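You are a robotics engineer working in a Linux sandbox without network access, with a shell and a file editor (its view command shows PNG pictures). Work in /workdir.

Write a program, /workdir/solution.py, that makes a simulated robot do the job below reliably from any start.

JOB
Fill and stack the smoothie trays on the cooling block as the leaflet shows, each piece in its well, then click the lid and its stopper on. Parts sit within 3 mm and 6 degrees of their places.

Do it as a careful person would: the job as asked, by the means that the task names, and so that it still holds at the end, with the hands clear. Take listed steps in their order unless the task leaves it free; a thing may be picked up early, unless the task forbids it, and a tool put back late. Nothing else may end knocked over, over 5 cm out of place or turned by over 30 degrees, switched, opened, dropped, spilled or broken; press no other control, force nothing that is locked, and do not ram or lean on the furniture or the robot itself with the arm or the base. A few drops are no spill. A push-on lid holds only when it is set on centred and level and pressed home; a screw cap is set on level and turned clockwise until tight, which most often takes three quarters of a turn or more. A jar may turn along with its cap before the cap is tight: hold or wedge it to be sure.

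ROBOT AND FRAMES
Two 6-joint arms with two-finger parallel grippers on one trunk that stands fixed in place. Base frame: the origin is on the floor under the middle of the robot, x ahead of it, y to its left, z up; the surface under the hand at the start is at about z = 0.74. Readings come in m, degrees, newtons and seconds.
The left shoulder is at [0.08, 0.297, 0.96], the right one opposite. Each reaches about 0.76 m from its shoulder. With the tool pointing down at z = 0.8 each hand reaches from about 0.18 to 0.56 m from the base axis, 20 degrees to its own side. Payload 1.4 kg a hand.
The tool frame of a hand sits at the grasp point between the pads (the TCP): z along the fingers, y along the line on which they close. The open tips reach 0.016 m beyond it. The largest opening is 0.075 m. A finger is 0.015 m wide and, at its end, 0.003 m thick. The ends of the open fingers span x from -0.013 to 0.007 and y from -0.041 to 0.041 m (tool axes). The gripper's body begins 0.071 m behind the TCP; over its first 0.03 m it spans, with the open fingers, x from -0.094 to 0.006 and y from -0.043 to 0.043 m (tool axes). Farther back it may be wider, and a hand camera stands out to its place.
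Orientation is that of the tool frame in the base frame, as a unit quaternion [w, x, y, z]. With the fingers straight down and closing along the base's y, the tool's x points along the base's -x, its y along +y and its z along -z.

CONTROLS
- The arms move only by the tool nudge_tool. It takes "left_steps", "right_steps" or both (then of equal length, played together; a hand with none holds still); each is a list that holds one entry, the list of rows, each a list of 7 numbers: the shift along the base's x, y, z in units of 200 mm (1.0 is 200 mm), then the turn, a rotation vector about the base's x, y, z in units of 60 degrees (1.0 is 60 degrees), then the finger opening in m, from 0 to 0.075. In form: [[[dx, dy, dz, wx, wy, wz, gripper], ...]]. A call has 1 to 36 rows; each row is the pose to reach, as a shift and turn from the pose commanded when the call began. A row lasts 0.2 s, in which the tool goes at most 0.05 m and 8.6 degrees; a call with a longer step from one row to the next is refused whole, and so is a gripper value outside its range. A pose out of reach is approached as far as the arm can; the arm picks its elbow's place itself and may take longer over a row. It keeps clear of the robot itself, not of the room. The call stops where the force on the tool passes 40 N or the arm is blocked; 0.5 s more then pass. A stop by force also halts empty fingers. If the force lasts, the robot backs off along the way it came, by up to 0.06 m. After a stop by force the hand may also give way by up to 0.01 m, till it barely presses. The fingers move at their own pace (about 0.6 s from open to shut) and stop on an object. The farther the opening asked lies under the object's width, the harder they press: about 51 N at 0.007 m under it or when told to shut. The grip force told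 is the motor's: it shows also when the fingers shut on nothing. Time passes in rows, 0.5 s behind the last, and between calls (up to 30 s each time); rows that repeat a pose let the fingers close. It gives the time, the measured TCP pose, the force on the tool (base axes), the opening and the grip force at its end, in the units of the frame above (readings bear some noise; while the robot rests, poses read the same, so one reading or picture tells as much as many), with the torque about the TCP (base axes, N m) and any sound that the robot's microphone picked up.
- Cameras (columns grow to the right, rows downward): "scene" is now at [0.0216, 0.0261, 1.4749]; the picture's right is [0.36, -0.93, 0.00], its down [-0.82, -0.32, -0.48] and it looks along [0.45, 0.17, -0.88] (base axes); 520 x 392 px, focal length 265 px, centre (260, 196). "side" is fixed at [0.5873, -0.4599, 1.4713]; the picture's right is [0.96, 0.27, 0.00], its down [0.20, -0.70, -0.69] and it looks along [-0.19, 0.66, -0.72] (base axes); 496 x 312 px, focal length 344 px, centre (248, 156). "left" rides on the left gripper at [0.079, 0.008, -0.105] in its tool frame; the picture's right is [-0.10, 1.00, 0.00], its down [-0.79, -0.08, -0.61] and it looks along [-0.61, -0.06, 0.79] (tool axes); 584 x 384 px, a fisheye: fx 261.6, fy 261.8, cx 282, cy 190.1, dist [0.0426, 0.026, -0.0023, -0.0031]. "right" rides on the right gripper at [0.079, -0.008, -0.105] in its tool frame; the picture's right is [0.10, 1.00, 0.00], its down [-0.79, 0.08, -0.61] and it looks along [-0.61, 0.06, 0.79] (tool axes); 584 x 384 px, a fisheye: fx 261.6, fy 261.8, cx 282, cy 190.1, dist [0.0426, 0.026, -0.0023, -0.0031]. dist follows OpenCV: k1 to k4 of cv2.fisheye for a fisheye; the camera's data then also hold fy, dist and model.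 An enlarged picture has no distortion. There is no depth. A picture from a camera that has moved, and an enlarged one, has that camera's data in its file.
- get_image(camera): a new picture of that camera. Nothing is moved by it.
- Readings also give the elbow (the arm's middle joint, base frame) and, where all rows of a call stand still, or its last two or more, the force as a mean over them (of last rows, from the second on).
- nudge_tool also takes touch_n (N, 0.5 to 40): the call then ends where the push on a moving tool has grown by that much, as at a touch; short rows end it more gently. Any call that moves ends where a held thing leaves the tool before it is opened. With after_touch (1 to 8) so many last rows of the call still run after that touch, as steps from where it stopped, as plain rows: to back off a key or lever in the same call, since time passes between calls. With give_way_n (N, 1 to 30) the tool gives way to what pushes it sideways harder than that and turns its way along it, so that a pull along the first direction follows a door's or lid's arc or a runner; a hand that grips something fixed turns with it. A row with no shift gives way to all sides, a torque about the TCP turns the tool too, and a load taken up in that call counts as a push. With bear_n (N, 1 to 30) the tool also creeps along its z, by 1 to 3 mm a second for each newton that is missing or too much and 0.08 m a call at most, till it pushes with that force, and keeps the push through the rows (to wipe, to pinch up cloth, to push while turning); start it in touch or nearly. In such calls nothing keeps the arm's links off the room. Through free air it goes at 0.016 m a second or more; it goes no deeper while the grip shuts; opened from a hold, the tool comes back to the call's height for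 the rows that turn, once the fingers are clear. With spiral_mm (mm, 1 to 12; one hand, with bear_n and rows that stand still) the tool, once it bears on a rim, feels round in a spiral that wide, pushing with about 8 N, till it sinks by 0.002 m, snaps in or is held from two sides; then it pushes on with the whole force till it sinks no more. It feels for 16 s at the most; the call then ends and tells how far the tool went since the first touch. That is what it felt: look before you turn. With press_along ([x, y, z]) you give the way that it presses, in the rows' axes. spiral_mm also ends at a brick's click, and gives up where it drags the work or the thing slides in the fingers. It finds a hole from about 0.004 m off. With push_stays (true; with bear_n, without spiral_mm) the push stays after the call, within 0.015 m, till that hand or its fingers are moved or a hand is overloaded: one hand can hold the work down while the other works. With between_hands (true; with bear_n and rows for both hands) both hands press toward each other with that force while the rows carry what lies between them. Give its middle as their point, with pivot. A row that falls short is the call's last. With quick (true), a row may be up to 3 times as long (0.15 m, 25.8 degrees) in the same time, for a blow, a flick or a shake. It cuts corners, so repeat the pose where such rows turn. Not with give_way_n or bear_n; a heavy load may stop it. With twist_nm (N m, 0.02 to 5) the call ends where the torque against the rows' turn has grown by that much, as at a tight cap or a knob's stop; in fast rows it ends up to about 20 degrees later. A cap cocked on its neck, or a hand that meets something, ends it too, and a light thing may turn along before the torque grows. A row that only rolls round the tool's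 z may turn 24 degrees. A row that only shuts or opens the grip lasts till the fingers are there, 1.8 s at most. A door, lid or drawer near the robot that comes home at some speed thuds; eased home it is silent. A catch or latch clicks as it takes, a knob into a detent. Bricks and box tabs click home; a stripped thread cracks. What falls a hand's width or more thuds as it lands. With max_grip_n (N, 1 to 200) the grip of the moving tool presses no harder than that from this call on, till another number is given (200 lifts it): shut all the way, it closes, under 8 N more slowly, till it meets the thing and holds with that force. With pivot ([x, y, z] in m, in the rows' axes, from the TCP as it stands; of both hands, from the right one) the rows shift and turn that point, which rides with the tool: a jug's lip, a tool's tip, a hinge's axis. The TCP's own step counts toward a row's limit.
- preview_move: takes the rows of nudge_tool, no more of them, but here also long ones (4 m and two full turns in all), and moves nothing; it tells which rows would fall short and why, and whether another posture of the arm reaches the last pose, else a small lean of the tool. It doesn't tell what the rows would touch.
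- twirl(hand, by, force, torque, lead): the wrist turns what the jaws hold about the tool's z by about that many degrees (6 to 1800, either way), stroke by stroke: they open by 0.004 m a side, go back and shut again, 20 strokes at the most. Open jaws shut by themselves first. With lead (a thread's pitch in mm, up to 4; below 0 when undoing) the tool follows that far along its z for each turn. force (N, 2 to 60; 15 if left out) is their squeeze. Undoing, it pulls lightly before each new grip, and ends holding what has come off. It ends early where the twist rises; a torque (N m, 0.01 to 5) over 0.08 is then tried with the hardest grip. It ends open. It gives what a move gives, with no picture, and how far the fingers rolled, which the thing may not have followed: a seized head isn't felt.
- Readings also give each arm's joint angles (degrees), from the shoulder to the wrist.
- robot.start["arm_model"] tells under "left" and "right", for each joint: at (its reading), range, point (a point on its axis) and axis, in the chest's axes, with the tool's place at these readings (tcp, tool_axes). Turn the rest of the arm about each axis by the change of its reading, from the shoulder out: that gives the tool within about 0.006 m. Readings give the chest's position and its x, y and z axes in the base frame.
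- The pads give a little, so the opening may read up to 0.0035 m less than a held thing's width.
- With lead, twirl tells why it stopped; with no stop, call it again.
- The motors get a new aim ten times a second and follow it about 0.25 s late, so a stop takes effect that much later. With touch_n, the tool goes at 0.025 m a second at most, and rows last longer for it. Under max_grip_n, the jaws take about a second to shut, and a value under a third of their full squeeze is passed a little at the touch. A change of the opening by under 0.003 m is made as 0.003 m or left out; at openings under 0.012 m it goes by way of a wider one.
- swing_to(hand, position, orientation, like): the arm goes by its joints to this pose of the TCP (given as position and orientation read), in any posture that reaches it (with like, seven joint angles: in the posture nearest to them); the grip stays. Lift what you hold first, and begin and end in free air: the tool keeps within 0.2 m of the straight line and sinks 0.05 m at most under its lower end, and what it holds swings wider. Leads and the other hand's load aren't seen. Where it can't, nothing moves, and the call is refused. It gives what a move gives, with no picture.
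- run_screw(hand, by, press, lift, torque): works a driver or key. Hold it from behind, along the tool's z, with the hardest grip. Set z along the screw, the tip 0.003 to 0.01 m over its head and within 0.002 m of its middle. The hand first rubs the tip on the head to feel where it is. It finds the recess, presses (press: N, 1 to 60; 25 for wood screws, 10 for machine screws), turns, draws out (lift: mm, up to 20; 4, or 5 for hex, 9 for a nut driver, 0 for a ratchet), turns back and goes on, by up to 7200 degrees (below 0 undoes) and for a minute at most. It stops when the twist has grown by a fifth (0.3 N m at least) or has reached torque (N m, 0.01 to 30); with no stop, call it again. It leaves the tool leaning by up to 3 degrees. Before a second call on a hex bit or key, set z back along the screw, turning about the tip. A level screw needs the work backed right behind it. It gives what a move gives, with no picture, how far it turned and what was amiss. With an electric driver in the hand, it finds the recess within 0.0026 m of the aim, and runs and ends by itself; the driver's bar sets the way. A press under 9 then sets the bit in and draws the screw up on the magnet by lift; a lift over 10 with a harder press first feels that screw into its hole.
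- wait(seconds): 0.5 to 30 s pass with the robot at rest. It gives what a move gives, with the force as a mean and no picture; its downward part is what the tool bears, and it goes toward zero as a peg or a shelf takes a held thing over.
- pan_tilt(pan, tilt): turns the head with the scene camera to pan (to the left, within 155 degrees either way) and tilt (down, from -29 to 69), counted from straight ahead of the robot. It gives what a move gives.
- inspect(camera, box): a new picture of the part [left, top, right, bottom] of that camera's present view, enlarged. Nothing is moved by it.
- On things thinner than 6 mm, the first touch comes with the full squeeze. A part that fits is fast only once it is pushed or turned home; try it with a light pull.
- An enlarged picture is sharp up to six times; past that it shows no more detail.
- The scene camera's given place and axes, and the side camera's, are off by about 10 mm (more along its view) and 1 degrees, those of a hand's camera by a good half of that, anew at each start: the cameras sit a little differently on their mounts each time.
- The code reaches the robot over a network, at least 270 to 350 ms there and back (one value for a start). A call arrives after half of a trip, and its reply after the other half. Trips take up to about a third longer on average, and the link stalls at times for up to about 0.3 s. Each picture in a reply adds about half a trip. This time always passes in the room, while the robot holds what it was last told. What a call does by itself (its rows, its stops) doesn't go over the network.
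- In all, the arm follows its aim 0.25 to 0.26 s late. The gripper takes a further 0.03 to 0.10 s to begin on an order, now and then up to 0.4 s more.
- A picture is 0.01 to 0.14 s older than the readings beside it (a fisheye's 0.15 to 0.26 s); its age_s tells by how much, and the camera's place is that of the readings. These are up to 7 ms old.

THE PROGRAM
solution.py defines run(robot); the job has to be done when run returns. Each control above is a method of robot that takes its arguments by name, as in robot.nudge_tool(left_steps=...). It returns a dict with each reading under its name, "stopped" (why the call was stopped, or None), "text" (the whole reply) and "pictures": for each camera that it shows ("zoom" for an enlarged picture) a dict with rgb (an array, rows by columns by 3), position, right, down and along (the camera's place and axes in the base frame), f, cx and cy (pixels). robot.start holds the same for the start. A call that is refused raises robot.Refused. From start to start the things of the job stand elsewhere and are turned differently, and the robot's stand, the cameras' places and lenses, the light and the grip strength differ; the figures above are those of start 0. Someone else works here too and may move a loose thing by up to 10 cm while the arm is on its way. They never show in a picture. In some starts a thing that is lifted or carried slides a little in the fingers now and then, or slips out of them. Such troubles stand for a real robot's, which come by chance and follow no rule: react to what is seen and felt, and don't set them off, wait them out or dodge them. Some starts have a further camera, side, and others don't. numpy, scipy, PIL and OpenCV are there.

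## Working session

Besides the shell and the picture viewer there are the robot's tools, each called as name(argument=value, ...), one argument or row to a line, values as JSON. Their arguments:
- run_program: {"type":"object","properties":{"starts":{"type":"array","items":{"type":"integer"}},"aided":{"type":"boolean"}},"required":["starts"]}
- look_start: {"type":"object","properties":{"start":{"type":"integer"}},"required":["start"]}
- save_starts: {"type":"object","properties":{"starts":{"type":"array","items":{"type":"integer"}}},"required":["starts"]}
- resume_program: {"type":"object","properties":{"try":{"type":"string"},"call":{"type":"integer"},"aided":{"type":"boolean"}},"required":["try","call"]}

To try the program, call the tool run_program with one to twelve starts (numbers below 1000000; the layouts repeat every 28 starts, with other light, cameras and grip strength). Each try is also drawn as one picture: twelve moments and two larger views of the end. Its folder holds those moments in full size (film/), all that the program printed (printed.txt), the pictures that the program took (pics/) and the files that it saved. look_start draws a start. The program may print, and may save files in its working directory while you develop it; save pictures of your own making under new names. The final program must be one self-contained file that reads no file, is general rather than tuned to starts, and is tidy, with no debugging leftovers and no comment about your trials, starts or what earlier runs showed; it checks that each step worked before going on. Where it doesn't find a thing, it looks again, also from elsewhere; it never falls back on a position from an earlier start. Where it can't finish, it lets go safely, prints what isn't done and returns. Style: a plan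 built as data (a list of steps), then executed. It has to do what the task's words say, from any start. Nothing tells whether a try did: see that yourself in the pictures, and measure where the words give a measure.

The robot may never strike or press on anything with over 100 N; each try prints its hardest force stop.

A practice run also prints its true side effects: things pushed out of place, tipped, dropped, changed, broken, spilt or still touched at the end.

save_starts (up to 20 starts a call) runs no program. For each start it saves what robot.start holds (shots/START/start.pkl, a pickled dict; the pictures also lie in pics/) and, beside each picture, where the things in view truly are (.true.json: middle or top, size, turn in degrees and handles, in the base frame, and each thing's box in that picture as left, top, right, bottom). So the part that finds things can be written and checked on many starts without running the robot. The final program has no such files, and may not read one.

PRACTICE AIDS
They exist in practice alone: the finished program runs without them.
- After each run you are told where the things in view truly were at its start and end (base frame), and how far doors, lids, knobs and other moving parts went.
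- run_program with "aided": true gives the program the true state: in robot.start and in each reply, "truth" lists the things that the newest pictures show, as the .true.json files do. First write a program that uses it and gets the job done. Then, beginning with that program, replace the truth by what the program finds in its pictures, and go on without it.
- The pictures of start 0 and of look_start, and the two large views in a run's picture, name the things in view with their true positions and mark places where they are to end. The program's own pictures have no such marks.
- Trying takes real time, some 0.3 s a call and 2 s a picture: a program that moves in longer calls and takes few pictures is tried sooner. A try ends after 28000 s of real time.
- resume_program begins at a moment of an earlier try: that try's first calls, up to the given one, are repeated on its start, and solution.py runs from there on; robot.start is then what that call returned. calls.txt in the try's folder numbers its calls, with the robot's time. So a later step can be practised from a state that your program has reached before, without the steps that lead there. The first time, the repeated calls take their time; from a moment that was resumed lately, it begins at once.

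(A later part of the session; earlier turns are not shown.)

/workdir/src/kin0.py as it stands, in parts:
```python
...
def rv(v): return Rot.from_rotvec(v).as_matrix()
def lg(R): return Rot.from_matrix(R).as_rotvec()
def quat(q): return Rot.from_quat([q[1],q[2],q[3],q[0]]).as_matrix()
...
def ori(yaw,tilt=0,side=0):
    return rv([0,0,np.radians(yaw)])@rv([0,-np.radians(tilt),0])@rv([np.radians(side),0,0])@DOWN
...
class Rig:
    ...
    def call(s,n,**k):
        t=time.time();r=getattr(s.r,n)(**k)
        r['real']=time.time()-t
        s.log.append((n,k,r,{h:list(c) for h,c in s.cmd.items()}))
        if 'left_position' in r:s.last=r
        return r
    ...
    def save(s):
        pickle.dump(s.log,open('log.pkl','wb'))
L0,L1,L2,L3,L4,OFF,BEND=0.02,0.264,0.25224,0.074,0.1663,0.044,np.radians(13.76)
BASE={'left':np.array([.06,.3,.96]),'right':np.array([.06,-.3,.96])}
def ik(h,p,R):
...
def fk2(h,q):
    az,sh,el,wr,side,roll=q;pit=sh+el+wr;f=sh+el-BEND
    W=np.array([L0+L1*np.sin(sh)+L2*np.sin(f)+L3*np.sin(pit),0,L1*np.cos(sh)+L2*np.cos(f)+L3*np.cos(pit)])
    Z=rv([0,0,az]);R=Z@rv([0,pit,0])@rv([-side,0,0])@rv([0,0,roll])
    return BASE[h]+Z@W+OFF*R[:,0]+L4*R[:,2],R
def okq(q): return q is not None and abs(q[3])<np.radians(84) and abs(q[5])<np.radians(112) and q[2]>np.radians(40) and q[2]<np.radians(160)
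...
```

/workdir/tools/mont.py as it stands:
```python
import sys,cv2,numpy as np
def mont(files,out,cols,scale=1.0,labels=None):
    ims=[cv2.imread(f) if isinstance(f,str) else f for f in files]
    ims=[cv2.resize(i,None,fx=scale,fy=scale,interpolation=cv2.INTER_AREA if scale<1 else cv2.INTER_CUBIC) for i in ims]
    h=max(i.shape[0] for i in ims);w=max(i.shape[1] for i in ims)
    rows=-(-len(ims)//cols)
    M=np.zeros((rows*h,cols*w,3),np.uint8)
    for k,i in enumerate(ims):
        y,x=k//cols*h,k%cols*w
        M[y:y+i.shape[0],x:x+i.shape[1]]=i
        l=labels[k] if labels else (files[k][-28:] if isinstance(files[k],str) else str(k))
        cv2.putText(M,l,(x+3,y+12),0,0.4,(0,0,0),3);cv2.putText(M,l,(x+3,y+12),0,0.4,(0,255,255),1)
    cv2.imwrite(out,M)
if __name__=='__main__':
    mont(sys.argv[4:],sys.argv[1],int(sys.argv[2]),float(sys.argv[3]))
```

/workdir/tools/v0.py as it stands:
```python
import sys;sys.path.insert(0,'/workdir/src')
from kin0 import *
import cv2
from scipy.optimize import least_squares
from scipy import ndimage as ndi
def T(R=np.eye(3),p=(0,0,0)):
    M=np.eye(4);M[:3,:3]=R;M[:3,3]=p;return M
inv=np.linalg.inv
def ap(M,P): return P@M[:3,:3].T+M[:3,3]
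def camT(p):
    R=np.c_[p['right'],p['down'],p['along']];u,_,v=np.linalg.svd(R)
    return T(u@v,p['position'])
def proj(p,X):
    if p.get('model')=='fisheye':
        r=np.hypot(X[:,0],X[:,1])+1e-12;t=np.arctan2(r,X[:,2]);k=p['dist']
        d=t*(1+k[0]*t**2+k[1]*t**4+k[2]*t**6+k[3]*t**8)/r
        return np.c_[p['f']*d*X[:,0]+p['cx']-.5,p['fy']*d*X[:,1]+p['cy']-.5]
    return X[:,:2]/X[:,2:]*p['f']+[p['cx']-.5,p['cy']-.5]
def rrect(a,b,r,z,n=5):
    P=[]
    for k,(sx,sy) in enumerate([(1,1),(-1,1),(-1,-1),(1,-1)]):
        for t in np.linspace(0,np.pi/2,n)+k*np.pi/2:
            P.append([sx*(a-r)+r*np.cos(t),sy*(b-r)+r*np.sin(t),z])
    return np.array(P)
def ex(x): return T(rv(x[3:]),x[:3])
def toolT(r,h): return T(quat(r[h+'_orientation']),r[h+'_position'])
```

run_program(
  starts=[15,1],
  aided=true,
)

```text
start 15: the program ran to its end; ended at 199 s after 124 calls; force stops 0; side effects: none; picture: runs/006_start15/film.png
truly, at the start (base frame, m): cooling block middle [0.456, 0.102, 0.755], turned -178.0 degrees; yellow freezer tray middle [0.525, 0.47, 0.768], turned -90.0 degrees; banana round middle [0.328, -0.277, 0.76], turned 12.0 degrees; banana round middle [0.348, -0.224, 0.76], turned -8.0 degrees; banana round middle [0.382, -0.121, 0.76], turned 11.0 degrees; large date middle [0.434, -0.18, 0.758], turned -8.0 degrees; large date middle [0.435, -0.123, 0.758], turned 0.0 degrees; green freezer tray middle [0.49, 0.282, 0.768], turned 0.0 degrees; banana round middle [0.383, -0.068, 0.76], turned 11.0 degrees; dried apricot middle [0.271, -0.202, 0.751], turned -16.0 degrees; banana round middle [0.273, -0.267, 0.755], turned -126.0 degrees; brazil nut middle [0.435, -0.29, 0.758], turned -1.0 degrees; brazil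 nut middle [0.58, -0.313, 0.758], turned 166.0 degrees; pink freezer tray middle [0.356, 0.532, 0.768], turned -72.0 degrees; dried apricot middle [0.324, -0.149, 0.758], turned 96.0 degrees; banana round middle [0.441, -0.238, 0.76], turned 116.0 degrees
truly, at the end (base frame, m): cooling block middle [0.456, 0.102, 0.755], turned -178.0 degrees; yellow freezer tray middle [0.525, 0.47, 0.768], turned -90.0 degrees; banana round middle [0.328, -0.277, 0.76], turned 12.0 degrees; banana round middle [0.348, -0.224, 0.76], turned -8.0 degrees; banana round middle [0.382, -0.121, 0.76], turned 11.0 degrees; large date middle [0.434, -0.18, 0.758], turned -8.0 degrees; large date middle [0.435, -0.123, 0.758], turned 0.0 degrees; green freezer tray middle [0.49, 0.282, 0.768], turned 0.0 degrees; banana round middle [0.383, -0.068, 0.76], turned 11.0 degrees; dried apricot middle [0.271, -0.202, 0.751], turned -16.0 degrees; banana round middle [0.273, -0.267, 0.755], turned -126.0 degrees; brazil nut middle [0.435, -0.29, 0.758], turned -1.0 degrees; brazil nut middle [0.58, -0.313, 0.758], turned 166.0 degrees; pink freezer tray middle [0.356, 0.532, 0.768], turned -72.0 degrees; dried apricot middle [0.324, -0.149, 0.758], turned 96.0 degrees; banana round middle [0.441, -0.238, 0.76], turned 116.0 degrees

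start 1: the program ran to its end; ended at 195 s after 124 calls; force stops 0; side effects: none; picture: runs/006_start1/film.png
truly, at the start (base frame, m): cooling block middle [0.485, 0.276, 0.755], turned -94.0 degrees; yellow freezer tray middle [0.58, 0.669, 0.768], turned -119.0 degrees; banana round middle [0.382, -0.036, 0.76], turned 10.0 degrees; banana round middle [0.436, -0.035, 0.76], turned -153.0 degrees; banana round middle [0.343, 0.076, 0.76], turned 33.0 degrees; large date middle [0.434, 0.02, 0.758], turned -8.0 degrees; large date middle [0.435, 0.077, 0.758], turned 0.0 degrees; green freezer tray middle [0.484, 0.479, 0.768], turned 2.0 degrees; banana round middle [0.382, 0.132, 0.76], turned 11.0 degrees; dried apricot middle [0.35, 0.023, 0.758], turned 163.0 degrees; banana round middle [0.326, -0.09, 0.76], turned -16.0 degrees; brazil nut middle [0.435, -0.09, 0.758], turned -1.0 degrees; brazil nut middle [0.618, -0.125, 0.754], turned 131.0 degrees; pink freezer tray middle [0.351, 0.704, 0.768], turned -78.0 degrees; dried apricot middle [0.276, 0.079, 0.753], turned 5.0 degrees; banana round middle [0.326, -0.034, 0.76], turned -11.0 degrees
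truly, at the end (base frame, m): cooling block middle [0.485, 0.276, 0.755], turned -94.0 degrees; yellow freezer tray middle [0.58, 0.669, 0.768], turned -119.0 degrees; banana round middle [0.382, -0.036, 0.76], turned 10.0 degrees; banana round middle [0.436, -0.035, 0.76], turned -153.0 degrees; banana round middle [0.343, 0.076, 0.76], turned 33.0 degrees; large date middle [0.434, 0.02, 0.758], turned -8.0 degrees; large date middle [0.435, 0.077, 0.758], turned 0.0 degrees; green freezer tray middle [0.484, 0.479, 0.768], turned 2.0 degrees; banana round middle [0.382, 0.132, 0.76], turned 11.0 degrees; dried apricot middle [0.35, 0.023, 0.758], turned 163.0 degrees; banana round middle [0.326, -0.09, 0.76], turned -16.0 degrees; brazil nut middle [0.435, -0.09, 0.758], turned -1.0 degrees; brazil nut middle [0.618, -0.125, 0.754], turned 131.0 degrees; pink freezer tray middle [0.351, 0.704, 0.768], turned -78.0 degrees; dried apricot middle [0.276, 0.079, 0.753], turned 5.0 degrees; banana round middle [0.326, -0.034, 0.76], turned -11.0 degrees
```

```bash
cd /workdir; ls -d runs/*; cat > tools/e6.py <<'E'
from v0 import *
import glob
np.set_printoptions(precision=2,suppress=True,linewidth=170)
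from mont import mont
ims=[]
for f in sorted(glob.glob('runs/*/out.pkl')):
    out,dith=pickle.load(open(f,'rb'))
    for j in range(6):
        im=np.full((280,280,3),255,np.uint8)
        for k in range(-3,4):
            cv2.line(im,(140+45*k,0),(140+45*k,280),(200,200,200));cv2.line(im,(0,140+45*k),(280,140+45*k),(200,200,200))
        for hold,q0,qc,q1,q2 in out:
            cv2.circle(im,(int(140+45*np.degrees(qc-q0)[j]),int(140-45*np.degrees(q2-q0)[j])),2,{0:(0,0,255),2:(0,160,0),5:(255,0,0)}[hold],-1)
        ims.append(im)
    for hd in(0,2,5):print('after relax',hd,np.degrees(np.mean([(o[4]-o[3])*np.sign(o[2]-o[1]) for o in out if o[0]==hd],0)))
    for qd,q in dith[:8]:print(np.degrees(q-qd),(fk2('left',q)[0]-fk2('left',qd)[0])*1e3)
mont(ims,'v/a.png',6)
mont(sorted(glob.glob('runs/*start15/pics/*scene.png'))[1:],'v/b.png',4,.8)
E
python3 tools/e6.py
```

```text
runs/002_start1
runs/004_start0
runs/005_start0
runs/006_start1
runs/006_start15
after relax 0 [-0.06  0.01  0.07 -0.03  0.02  0.04]
after relax 2 [-0.06 -0.07  0.05 -0.08 -0.05 -0.04]
after relax 5 [-0.06 -0.05  0.02  0.01 -0.06 -0.05]
[ 0.06  0.5  -0.1   0.24  0.12  0.42] [-1.15  1.32 -2.8 ]
[ 0.03  0.51  0.33 -0.04  0.12  0.24] [-2.19  1.43 -4.39]
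[-0.04  0.73  0.18  0.22  0.26  0.22] [-2.85  1.5  -5.16]
[-0.08  0.16 -0.57  0.27  0.19 -0.08] [ 1.75 -0.55  1.33]
[ 0.03  0.86 -0.13  0.17  0.39 -0.19] [-1.03  1.54 -5.06]
[0.08 0.32 0.04 0.22 0.1  0.26] [-1.47  1.33 -1.98]
[0.09 0.25 0.15 0.02 0.3  0.44] [-0.9   2.08 -2.13]
[-0.2   0.43  0.09  0.32  0.16 -0.13] [-2.7  -0.41 -3.07]
after relax 0 [-0.04 -0.    0.03  0.11 -0.02  0.04]
after relax 2 [-0.07 -0.05 -0.01  0.01 -0.08 -0.02]
after relax 5 [-0.05 -0.07 -0.01 -0.02 -0.1  -0.05]
[ 0.    0.39  0.12  0.16 -0.23  0.34] [-2.15  0.02 -3.  ]
[-0.1   0.43 -0.16  0.14  0.01 -0.12] [-0.59 -0.57 -1.99]
[0.02 0.44 0.   0.16 0.04 0.05] [-1.25  0.7  -2.66]
[-0.08  0.27 -0.27  0.27 -0.05  0.01] [-0.25 -0.65 -0.57]
[-0.04  0.5  -0.01 -0.07  0.41 -0.24] [-0.23  0.84 -3.26]
[-0.1   0.4   0.18  0.09 -0.02  0.08] [-2.17 -0.17 -3.08]
[-0.06  0.53 -0.08  0.    0.43  0.18] [-0.2   1.08 -3.03]
[-0.18  0.34  0.04  0.06  0.01 -0.11] [-1.3  -1.01 -2.37]
```

View /workdir/v/a.png

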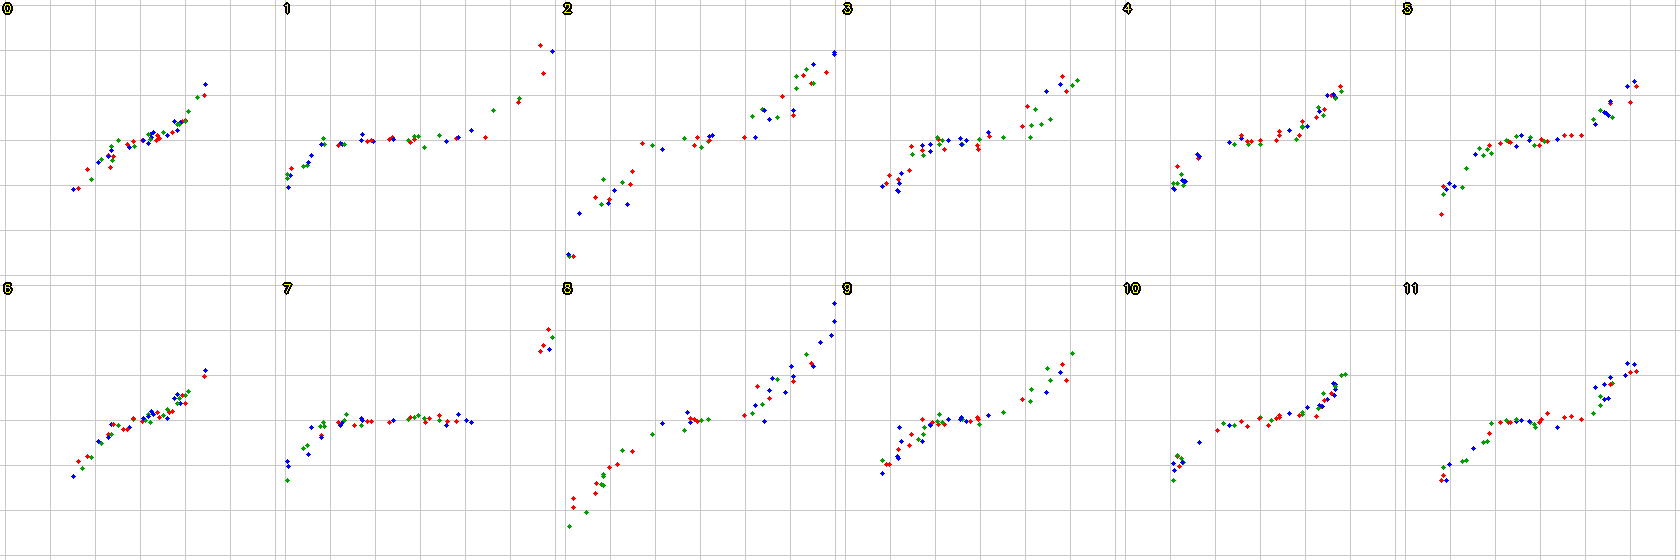

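View /workdir/v/b.png

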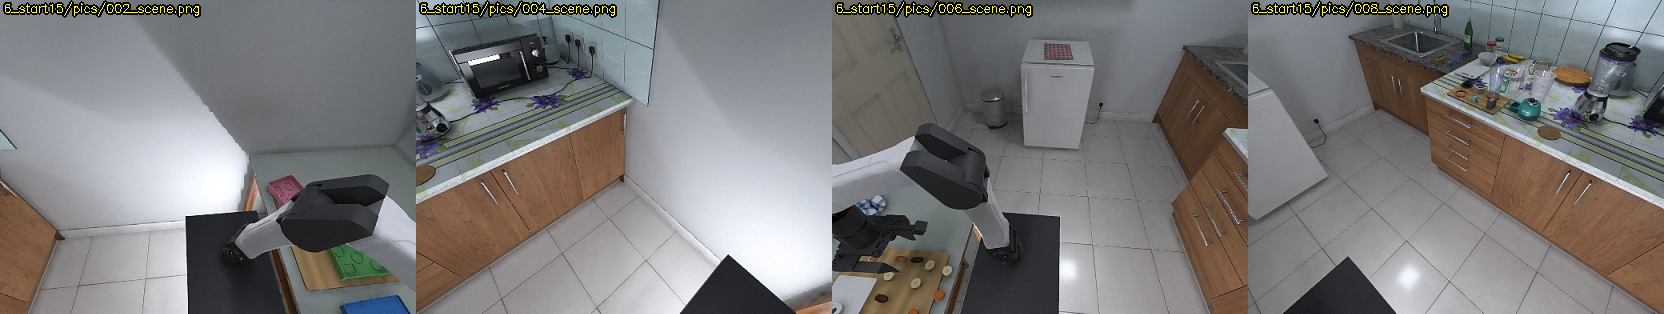

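```bash
cd /workdir
cat > tools/e7.py <<'E'
from v0 import *
import json
from mont import mont
ims=[]
for n in range(28):
    s=pickle.load(open(f'shots/{n}/start.pkl','rb'));p=s['pictures']['side']
    x,y=np.mgrid[.74:.14:-.0024,.28:-.42:-.0028]
    uv=proj(p,ap(inv(camT(p)),np.c_[x.ravel(),y.ravel(),x.ravel()*0+.755])).astype(np.float32).reshape(*x.shape,2)
    ims.append(cv2.remap(p['rgb'],uv,None,cv2.INTER_CUBIC)[...,::-1].copy())
mont(ims,'v/a.png',7,1.0)
p=json.load(open('runs/006_start15/pics/002_scene.json'));C=camT(p)
for u,v,z in((312,190,.74),(150,296,0)):
    d=C[:3,:3]@[(u-p['cx'])/p['f'],(v-p['cy'])/p['f'],1];print(C[:3,3]+d*(z-C[2,3])/d[2])
E
python3 tools/e7.py
```

```text
[0.24231489 0.86115128 0.74      ]
[-0.61061528  0.82445976  0.        ]
```

View /workdir/v/a.png

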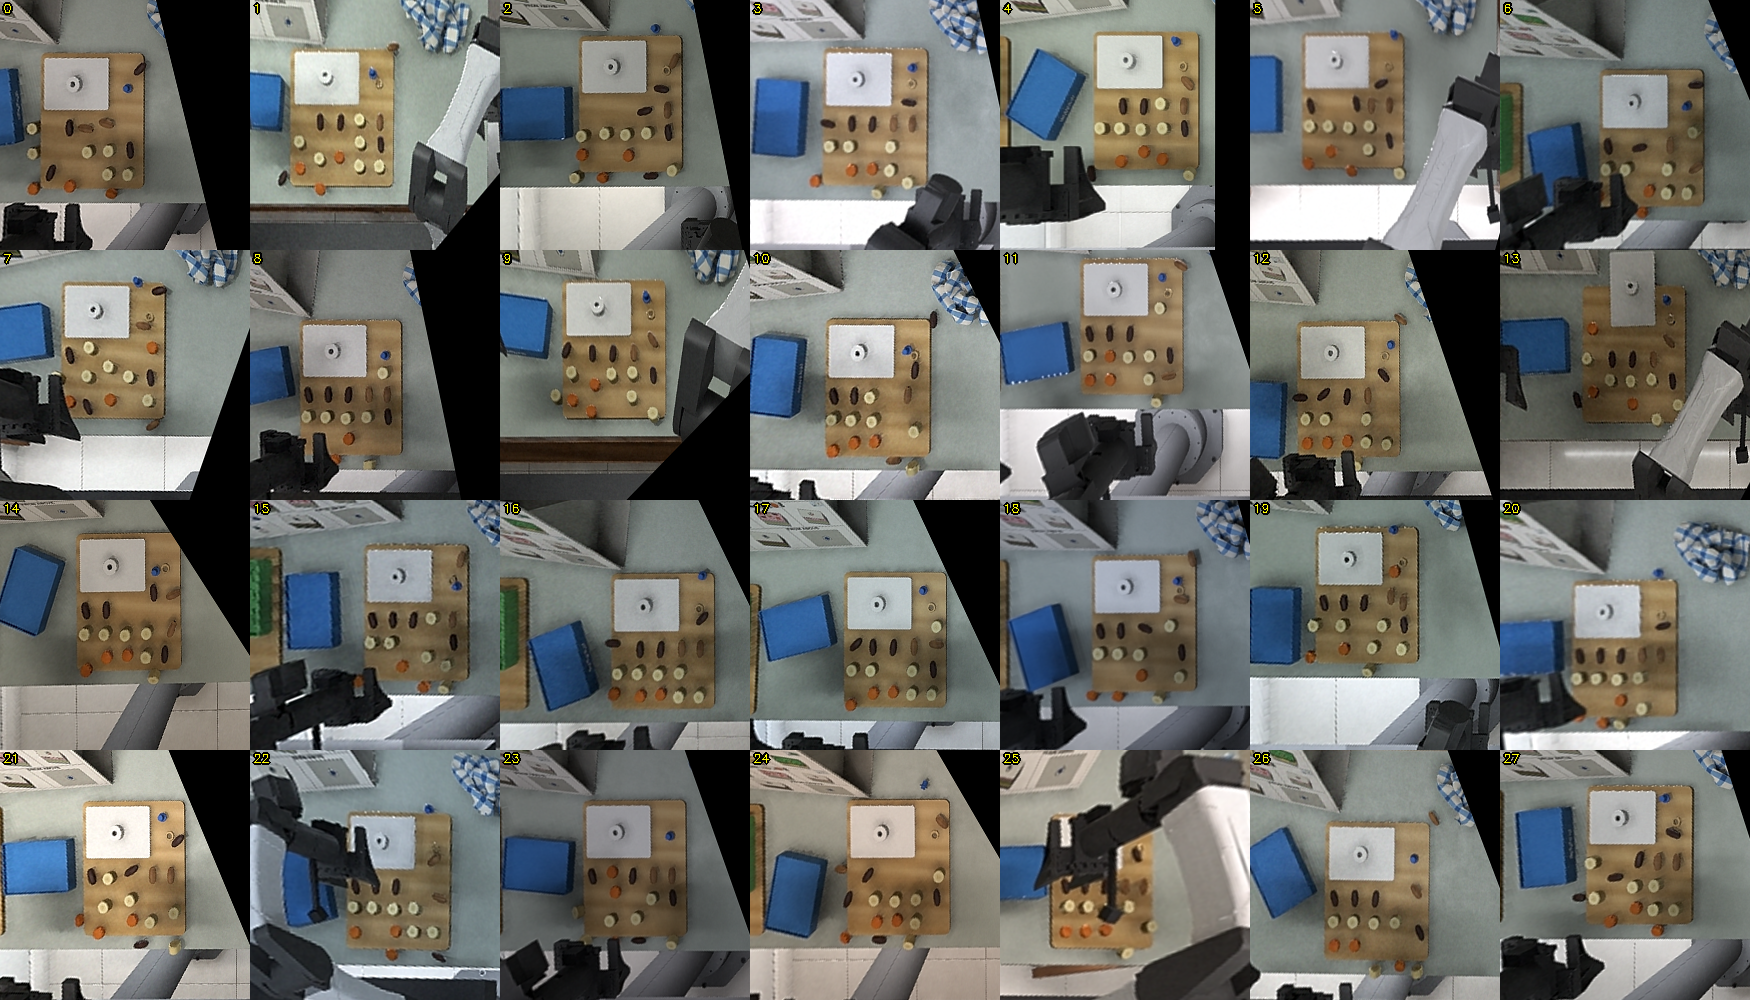

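```bash
cd /workdir; cat >> src/kin0.py <<'E'
import cv2
def T(R=np.eye(3),p=(0,0,0)):
    M=np.eye(4);M[:3,:3]=R;M[:3,3]=p;return M
def ap(M,P): return P@M[:3,:3].T+M[:3,3]
def camT(p): return T(np.c_[p['right'],p['down'],p['along']],p['position'])
def proj(p,X):
    if p.get('model')=='fisheye':
        r=np.hypot(X[:,0],X[:,1])+1e-12;t=np.arctan2(r,X[:,2]);k=p['dist']
        d=t*(1+k[0]*t**2+k[1]*t**4+k[2]*t**6+k[3]*t**8)/r
        return np.c_[p['f']*d*X[:,0]+p['cx']-.5,p['fy']*d*X[:,1]+p['cy']-.5]
    return X[:,:2]/X[:,2:]*p['f']+[p['cx']-.5,p['cy']-.5]
def jgo(g,goals,hold=2):
    q0={h:ik(h,*g.cmd[h][:2]) for h in goals}
    for n in range(1,60):
        P={h:[fk2(h,q0[h]+(goals[h]-q0[h])*i/n) for i in range(n+1)] for h in goals}
        if all(np.linalg.norm(a[0]-b[0])<.043 and np.linalg.norm(lg(a[1]@b[1].T))<np.radians(7.5) for L in P.values() for a,b in zip(L,L[1:])):break
    P={h:L[1:]+L[-1:]*hold for h,L in P.items()}
    for s in range(0,n+hold,36):
        k={}
        for h,L in P.items():
            p0,R0,gr=g.cmd[h];k[h+'_steps']=[[list(map(float,np.r_[(p-p0)/0.2,np.degrees(lg(R@R0.T))/60,gr])) for p,R in L[s:s+36]]];g.cmd[h]=[*L[s:s+36][-1],gr]
        g.call('nudge_tool',**k)
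def zoom(g,cam,P,r,rz=None):
    s=g.log[0][2];p=s['pictures'][cam]
    if cam=='scene':C=g.sceneT
    else:
        C=T(quat(g.last[cam+'_orientation']),g.last[cam+'_position'])@np.linalg.inv(T(quat(s[cam+'_orientation']),s[cam+'_position']))@camT(p)
    t=np.arange(12)*np.pi/6;r=np.ones(2)*r
    uv=proj(p,ap(np.linalg.inv(C),np.array(P)+np.c_[r[0]*np.cos(t),r[1]*np.sin(t),0*t]));H,W=p['rgb'].shape[:2]
    box=[int(v) for v in np.r_[np.clip(uv.min(0),0,[W-20,H-20]),np.clip(uv.max(0),20,[W,H])]]
    r=g.call('inspect',camera=cam,box=box);r['aim']=np.array(P);return r
def view(g,h,P,d,roll=0,tilt=0):
    P=np.array(P);v=P-BASE[h];az=np.degrees(np.arctan2(v[1],v[0]))
    for t in range(tilt,50,3):
        R=ori(az,t)@rv([0,0,np.radians(roll)]);q=ik(h,P-d*R[:,2],R)
        if okq(q): jgo(g,{h:q});return True
    return False
PARK={'left':np.radians([110,5,100,75,0,0]),'right':np.radians([-100,5,100,75,0,0])}
def survey(g):
    jgo(g,PARK);g.call('pan_tilt',pan=12,tilt=58)
    r=g.call('get_image',camera='scene');g.sceneT=camT(r['pictures']['scene'])
    tr=r['truth'];g.tr=tr
    c=np.median([t['centre'] for t in tr if t['size'][0]<.1],0)
    zoom(g,'scene',c+[.06,.3,0],(.32,.62))
    z=zoom(g,'scene',c+[.18,0,0],(.16,.24))['pictures']['zoom']
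    zoom(g,'scene',c+[-.03,0.02,0],(.16,.24))
    def back(u,v,zz):
        C=camT(z);d=C[:3,:3]@[(u-z['cx'])/z['f'],(v-z['cy'])/z['f'],1];return C[:3,3]+d*(zz-C[2,3])/d[2]
    hsv=cv2.cvtColor(z['rgb'],cv2.COLOR_RGB2HSV);m=((hsv[...,0]>104)&(hsv[...,0]<122)&(hsv[...,1]>130)).astype(np.uint8)
    n,l,st,ce=cv2.connectedComponentsWithStats(cv2.morphologyEx(m,cv2.MORPH_OPEN,np.ones((5,5))))
    cand=[back(*ce[i],.765) for i in range(1,n) if 60<st[i,4]<1200]
    g.stopper=min(cand,key=lambda p:np.linalg.norm(p-c-[.2,-.1,0])) if cand else c+[.18,-.1,0]
    wood=((hsv[...,0]>8)&(hsv[...,0]<26)&(hsv[...,1]>85)).astype(np.uint8)
    n,l,st,ce=cv2.connectedComponentsWithStats(wood);ys,xs=np.nonzero(l==1+st[1:,4].argmax())
    hull=cv2.fillConvexPoly(np.zeros_like(wood),cv2.convexHull(np.c_[xs,ys]),1)
    d=cv2.blur(((hull>0)&(hsv[...,1]<70)).astype(np.float32),(121,121));v,u=np.unravel_index(d.argmax(),d.shape)
    g.lid=back(u,v,.757);return c
E
cat > /tmp/e.py <<'E'
def run(robot):
    g=Rig(robot)
    try:
        c=survey(g);tr=g.tr;N={t['name'].split()[0]:np.array(t['centre'])+[0,0,.017] for t in tr}
        for k in('cooling','yellow','green','pink'):zoom(g,'scene',N[k],.125)
        zoom(g,'scene',g.lid,.125);zoom(g,'scene',g.stopper,.08)
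        zoom(g,'scene',g.lid+[.2,.25,.12],(.12,.2))
        for gr in(0.075,0.03,0.0,0.075):
            g.cmd['left'][2]=g.cmd['right'][2]=gr
            if gr!=0.075 or len(g.log)>16: jgo(g,PARK,hold=3)
            if gr!=0.075 or len(g.log)<16:
                for h in BASE:g.call('inspect',camera=h,box=[182,90,382,290])
        for h,P,d,roll,tilt in[('left',N['pink'],.13,40,0),('left',N['green'],.08,-40,0),('left',N['cooling'],.08,-70,0),('left',N['cooling'],.14,0,15),('left',N['cooling'],.08,60,0),('left',g.lid,.15,0,0)]:
            if view(g,h,P,d,roll,tilt):zoom(g,h,P,.125)
        jgo(g,{'left':np.radians([30,5,100,75,0,0]),'right':np.radians([0,5,100,75,0,0])})
        h='right'
        for P,d,roll,tilt in[(N['cooling'],.22,0,25),(g.lid,.12,60,0),(g.lid,.12,-60,0)]:
            if view(g,h,P,d,roll,tilt):zoom(g,h,P,.125)
        pcs=[t for t in tr if t['size'][0]<.1 and t['centre'][1]<c[1]+.12];np.random.default_rng(int(c[0]*1e4)).shuffle(pcs);pcs.sort(key=lambda t:-t['tilt'])
        for P in [g.stopper]+[t['centre'] for t in pcs[:4]]:
            for d,roll in((.08,60),(.06,0)):
                if view(g,h,P,d,roll):zoom(g,h,P,.055)
    finally: g.save()
E
cat src/kin0.py /tmp/e.py > solution.py
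```

```text
(no output)
```

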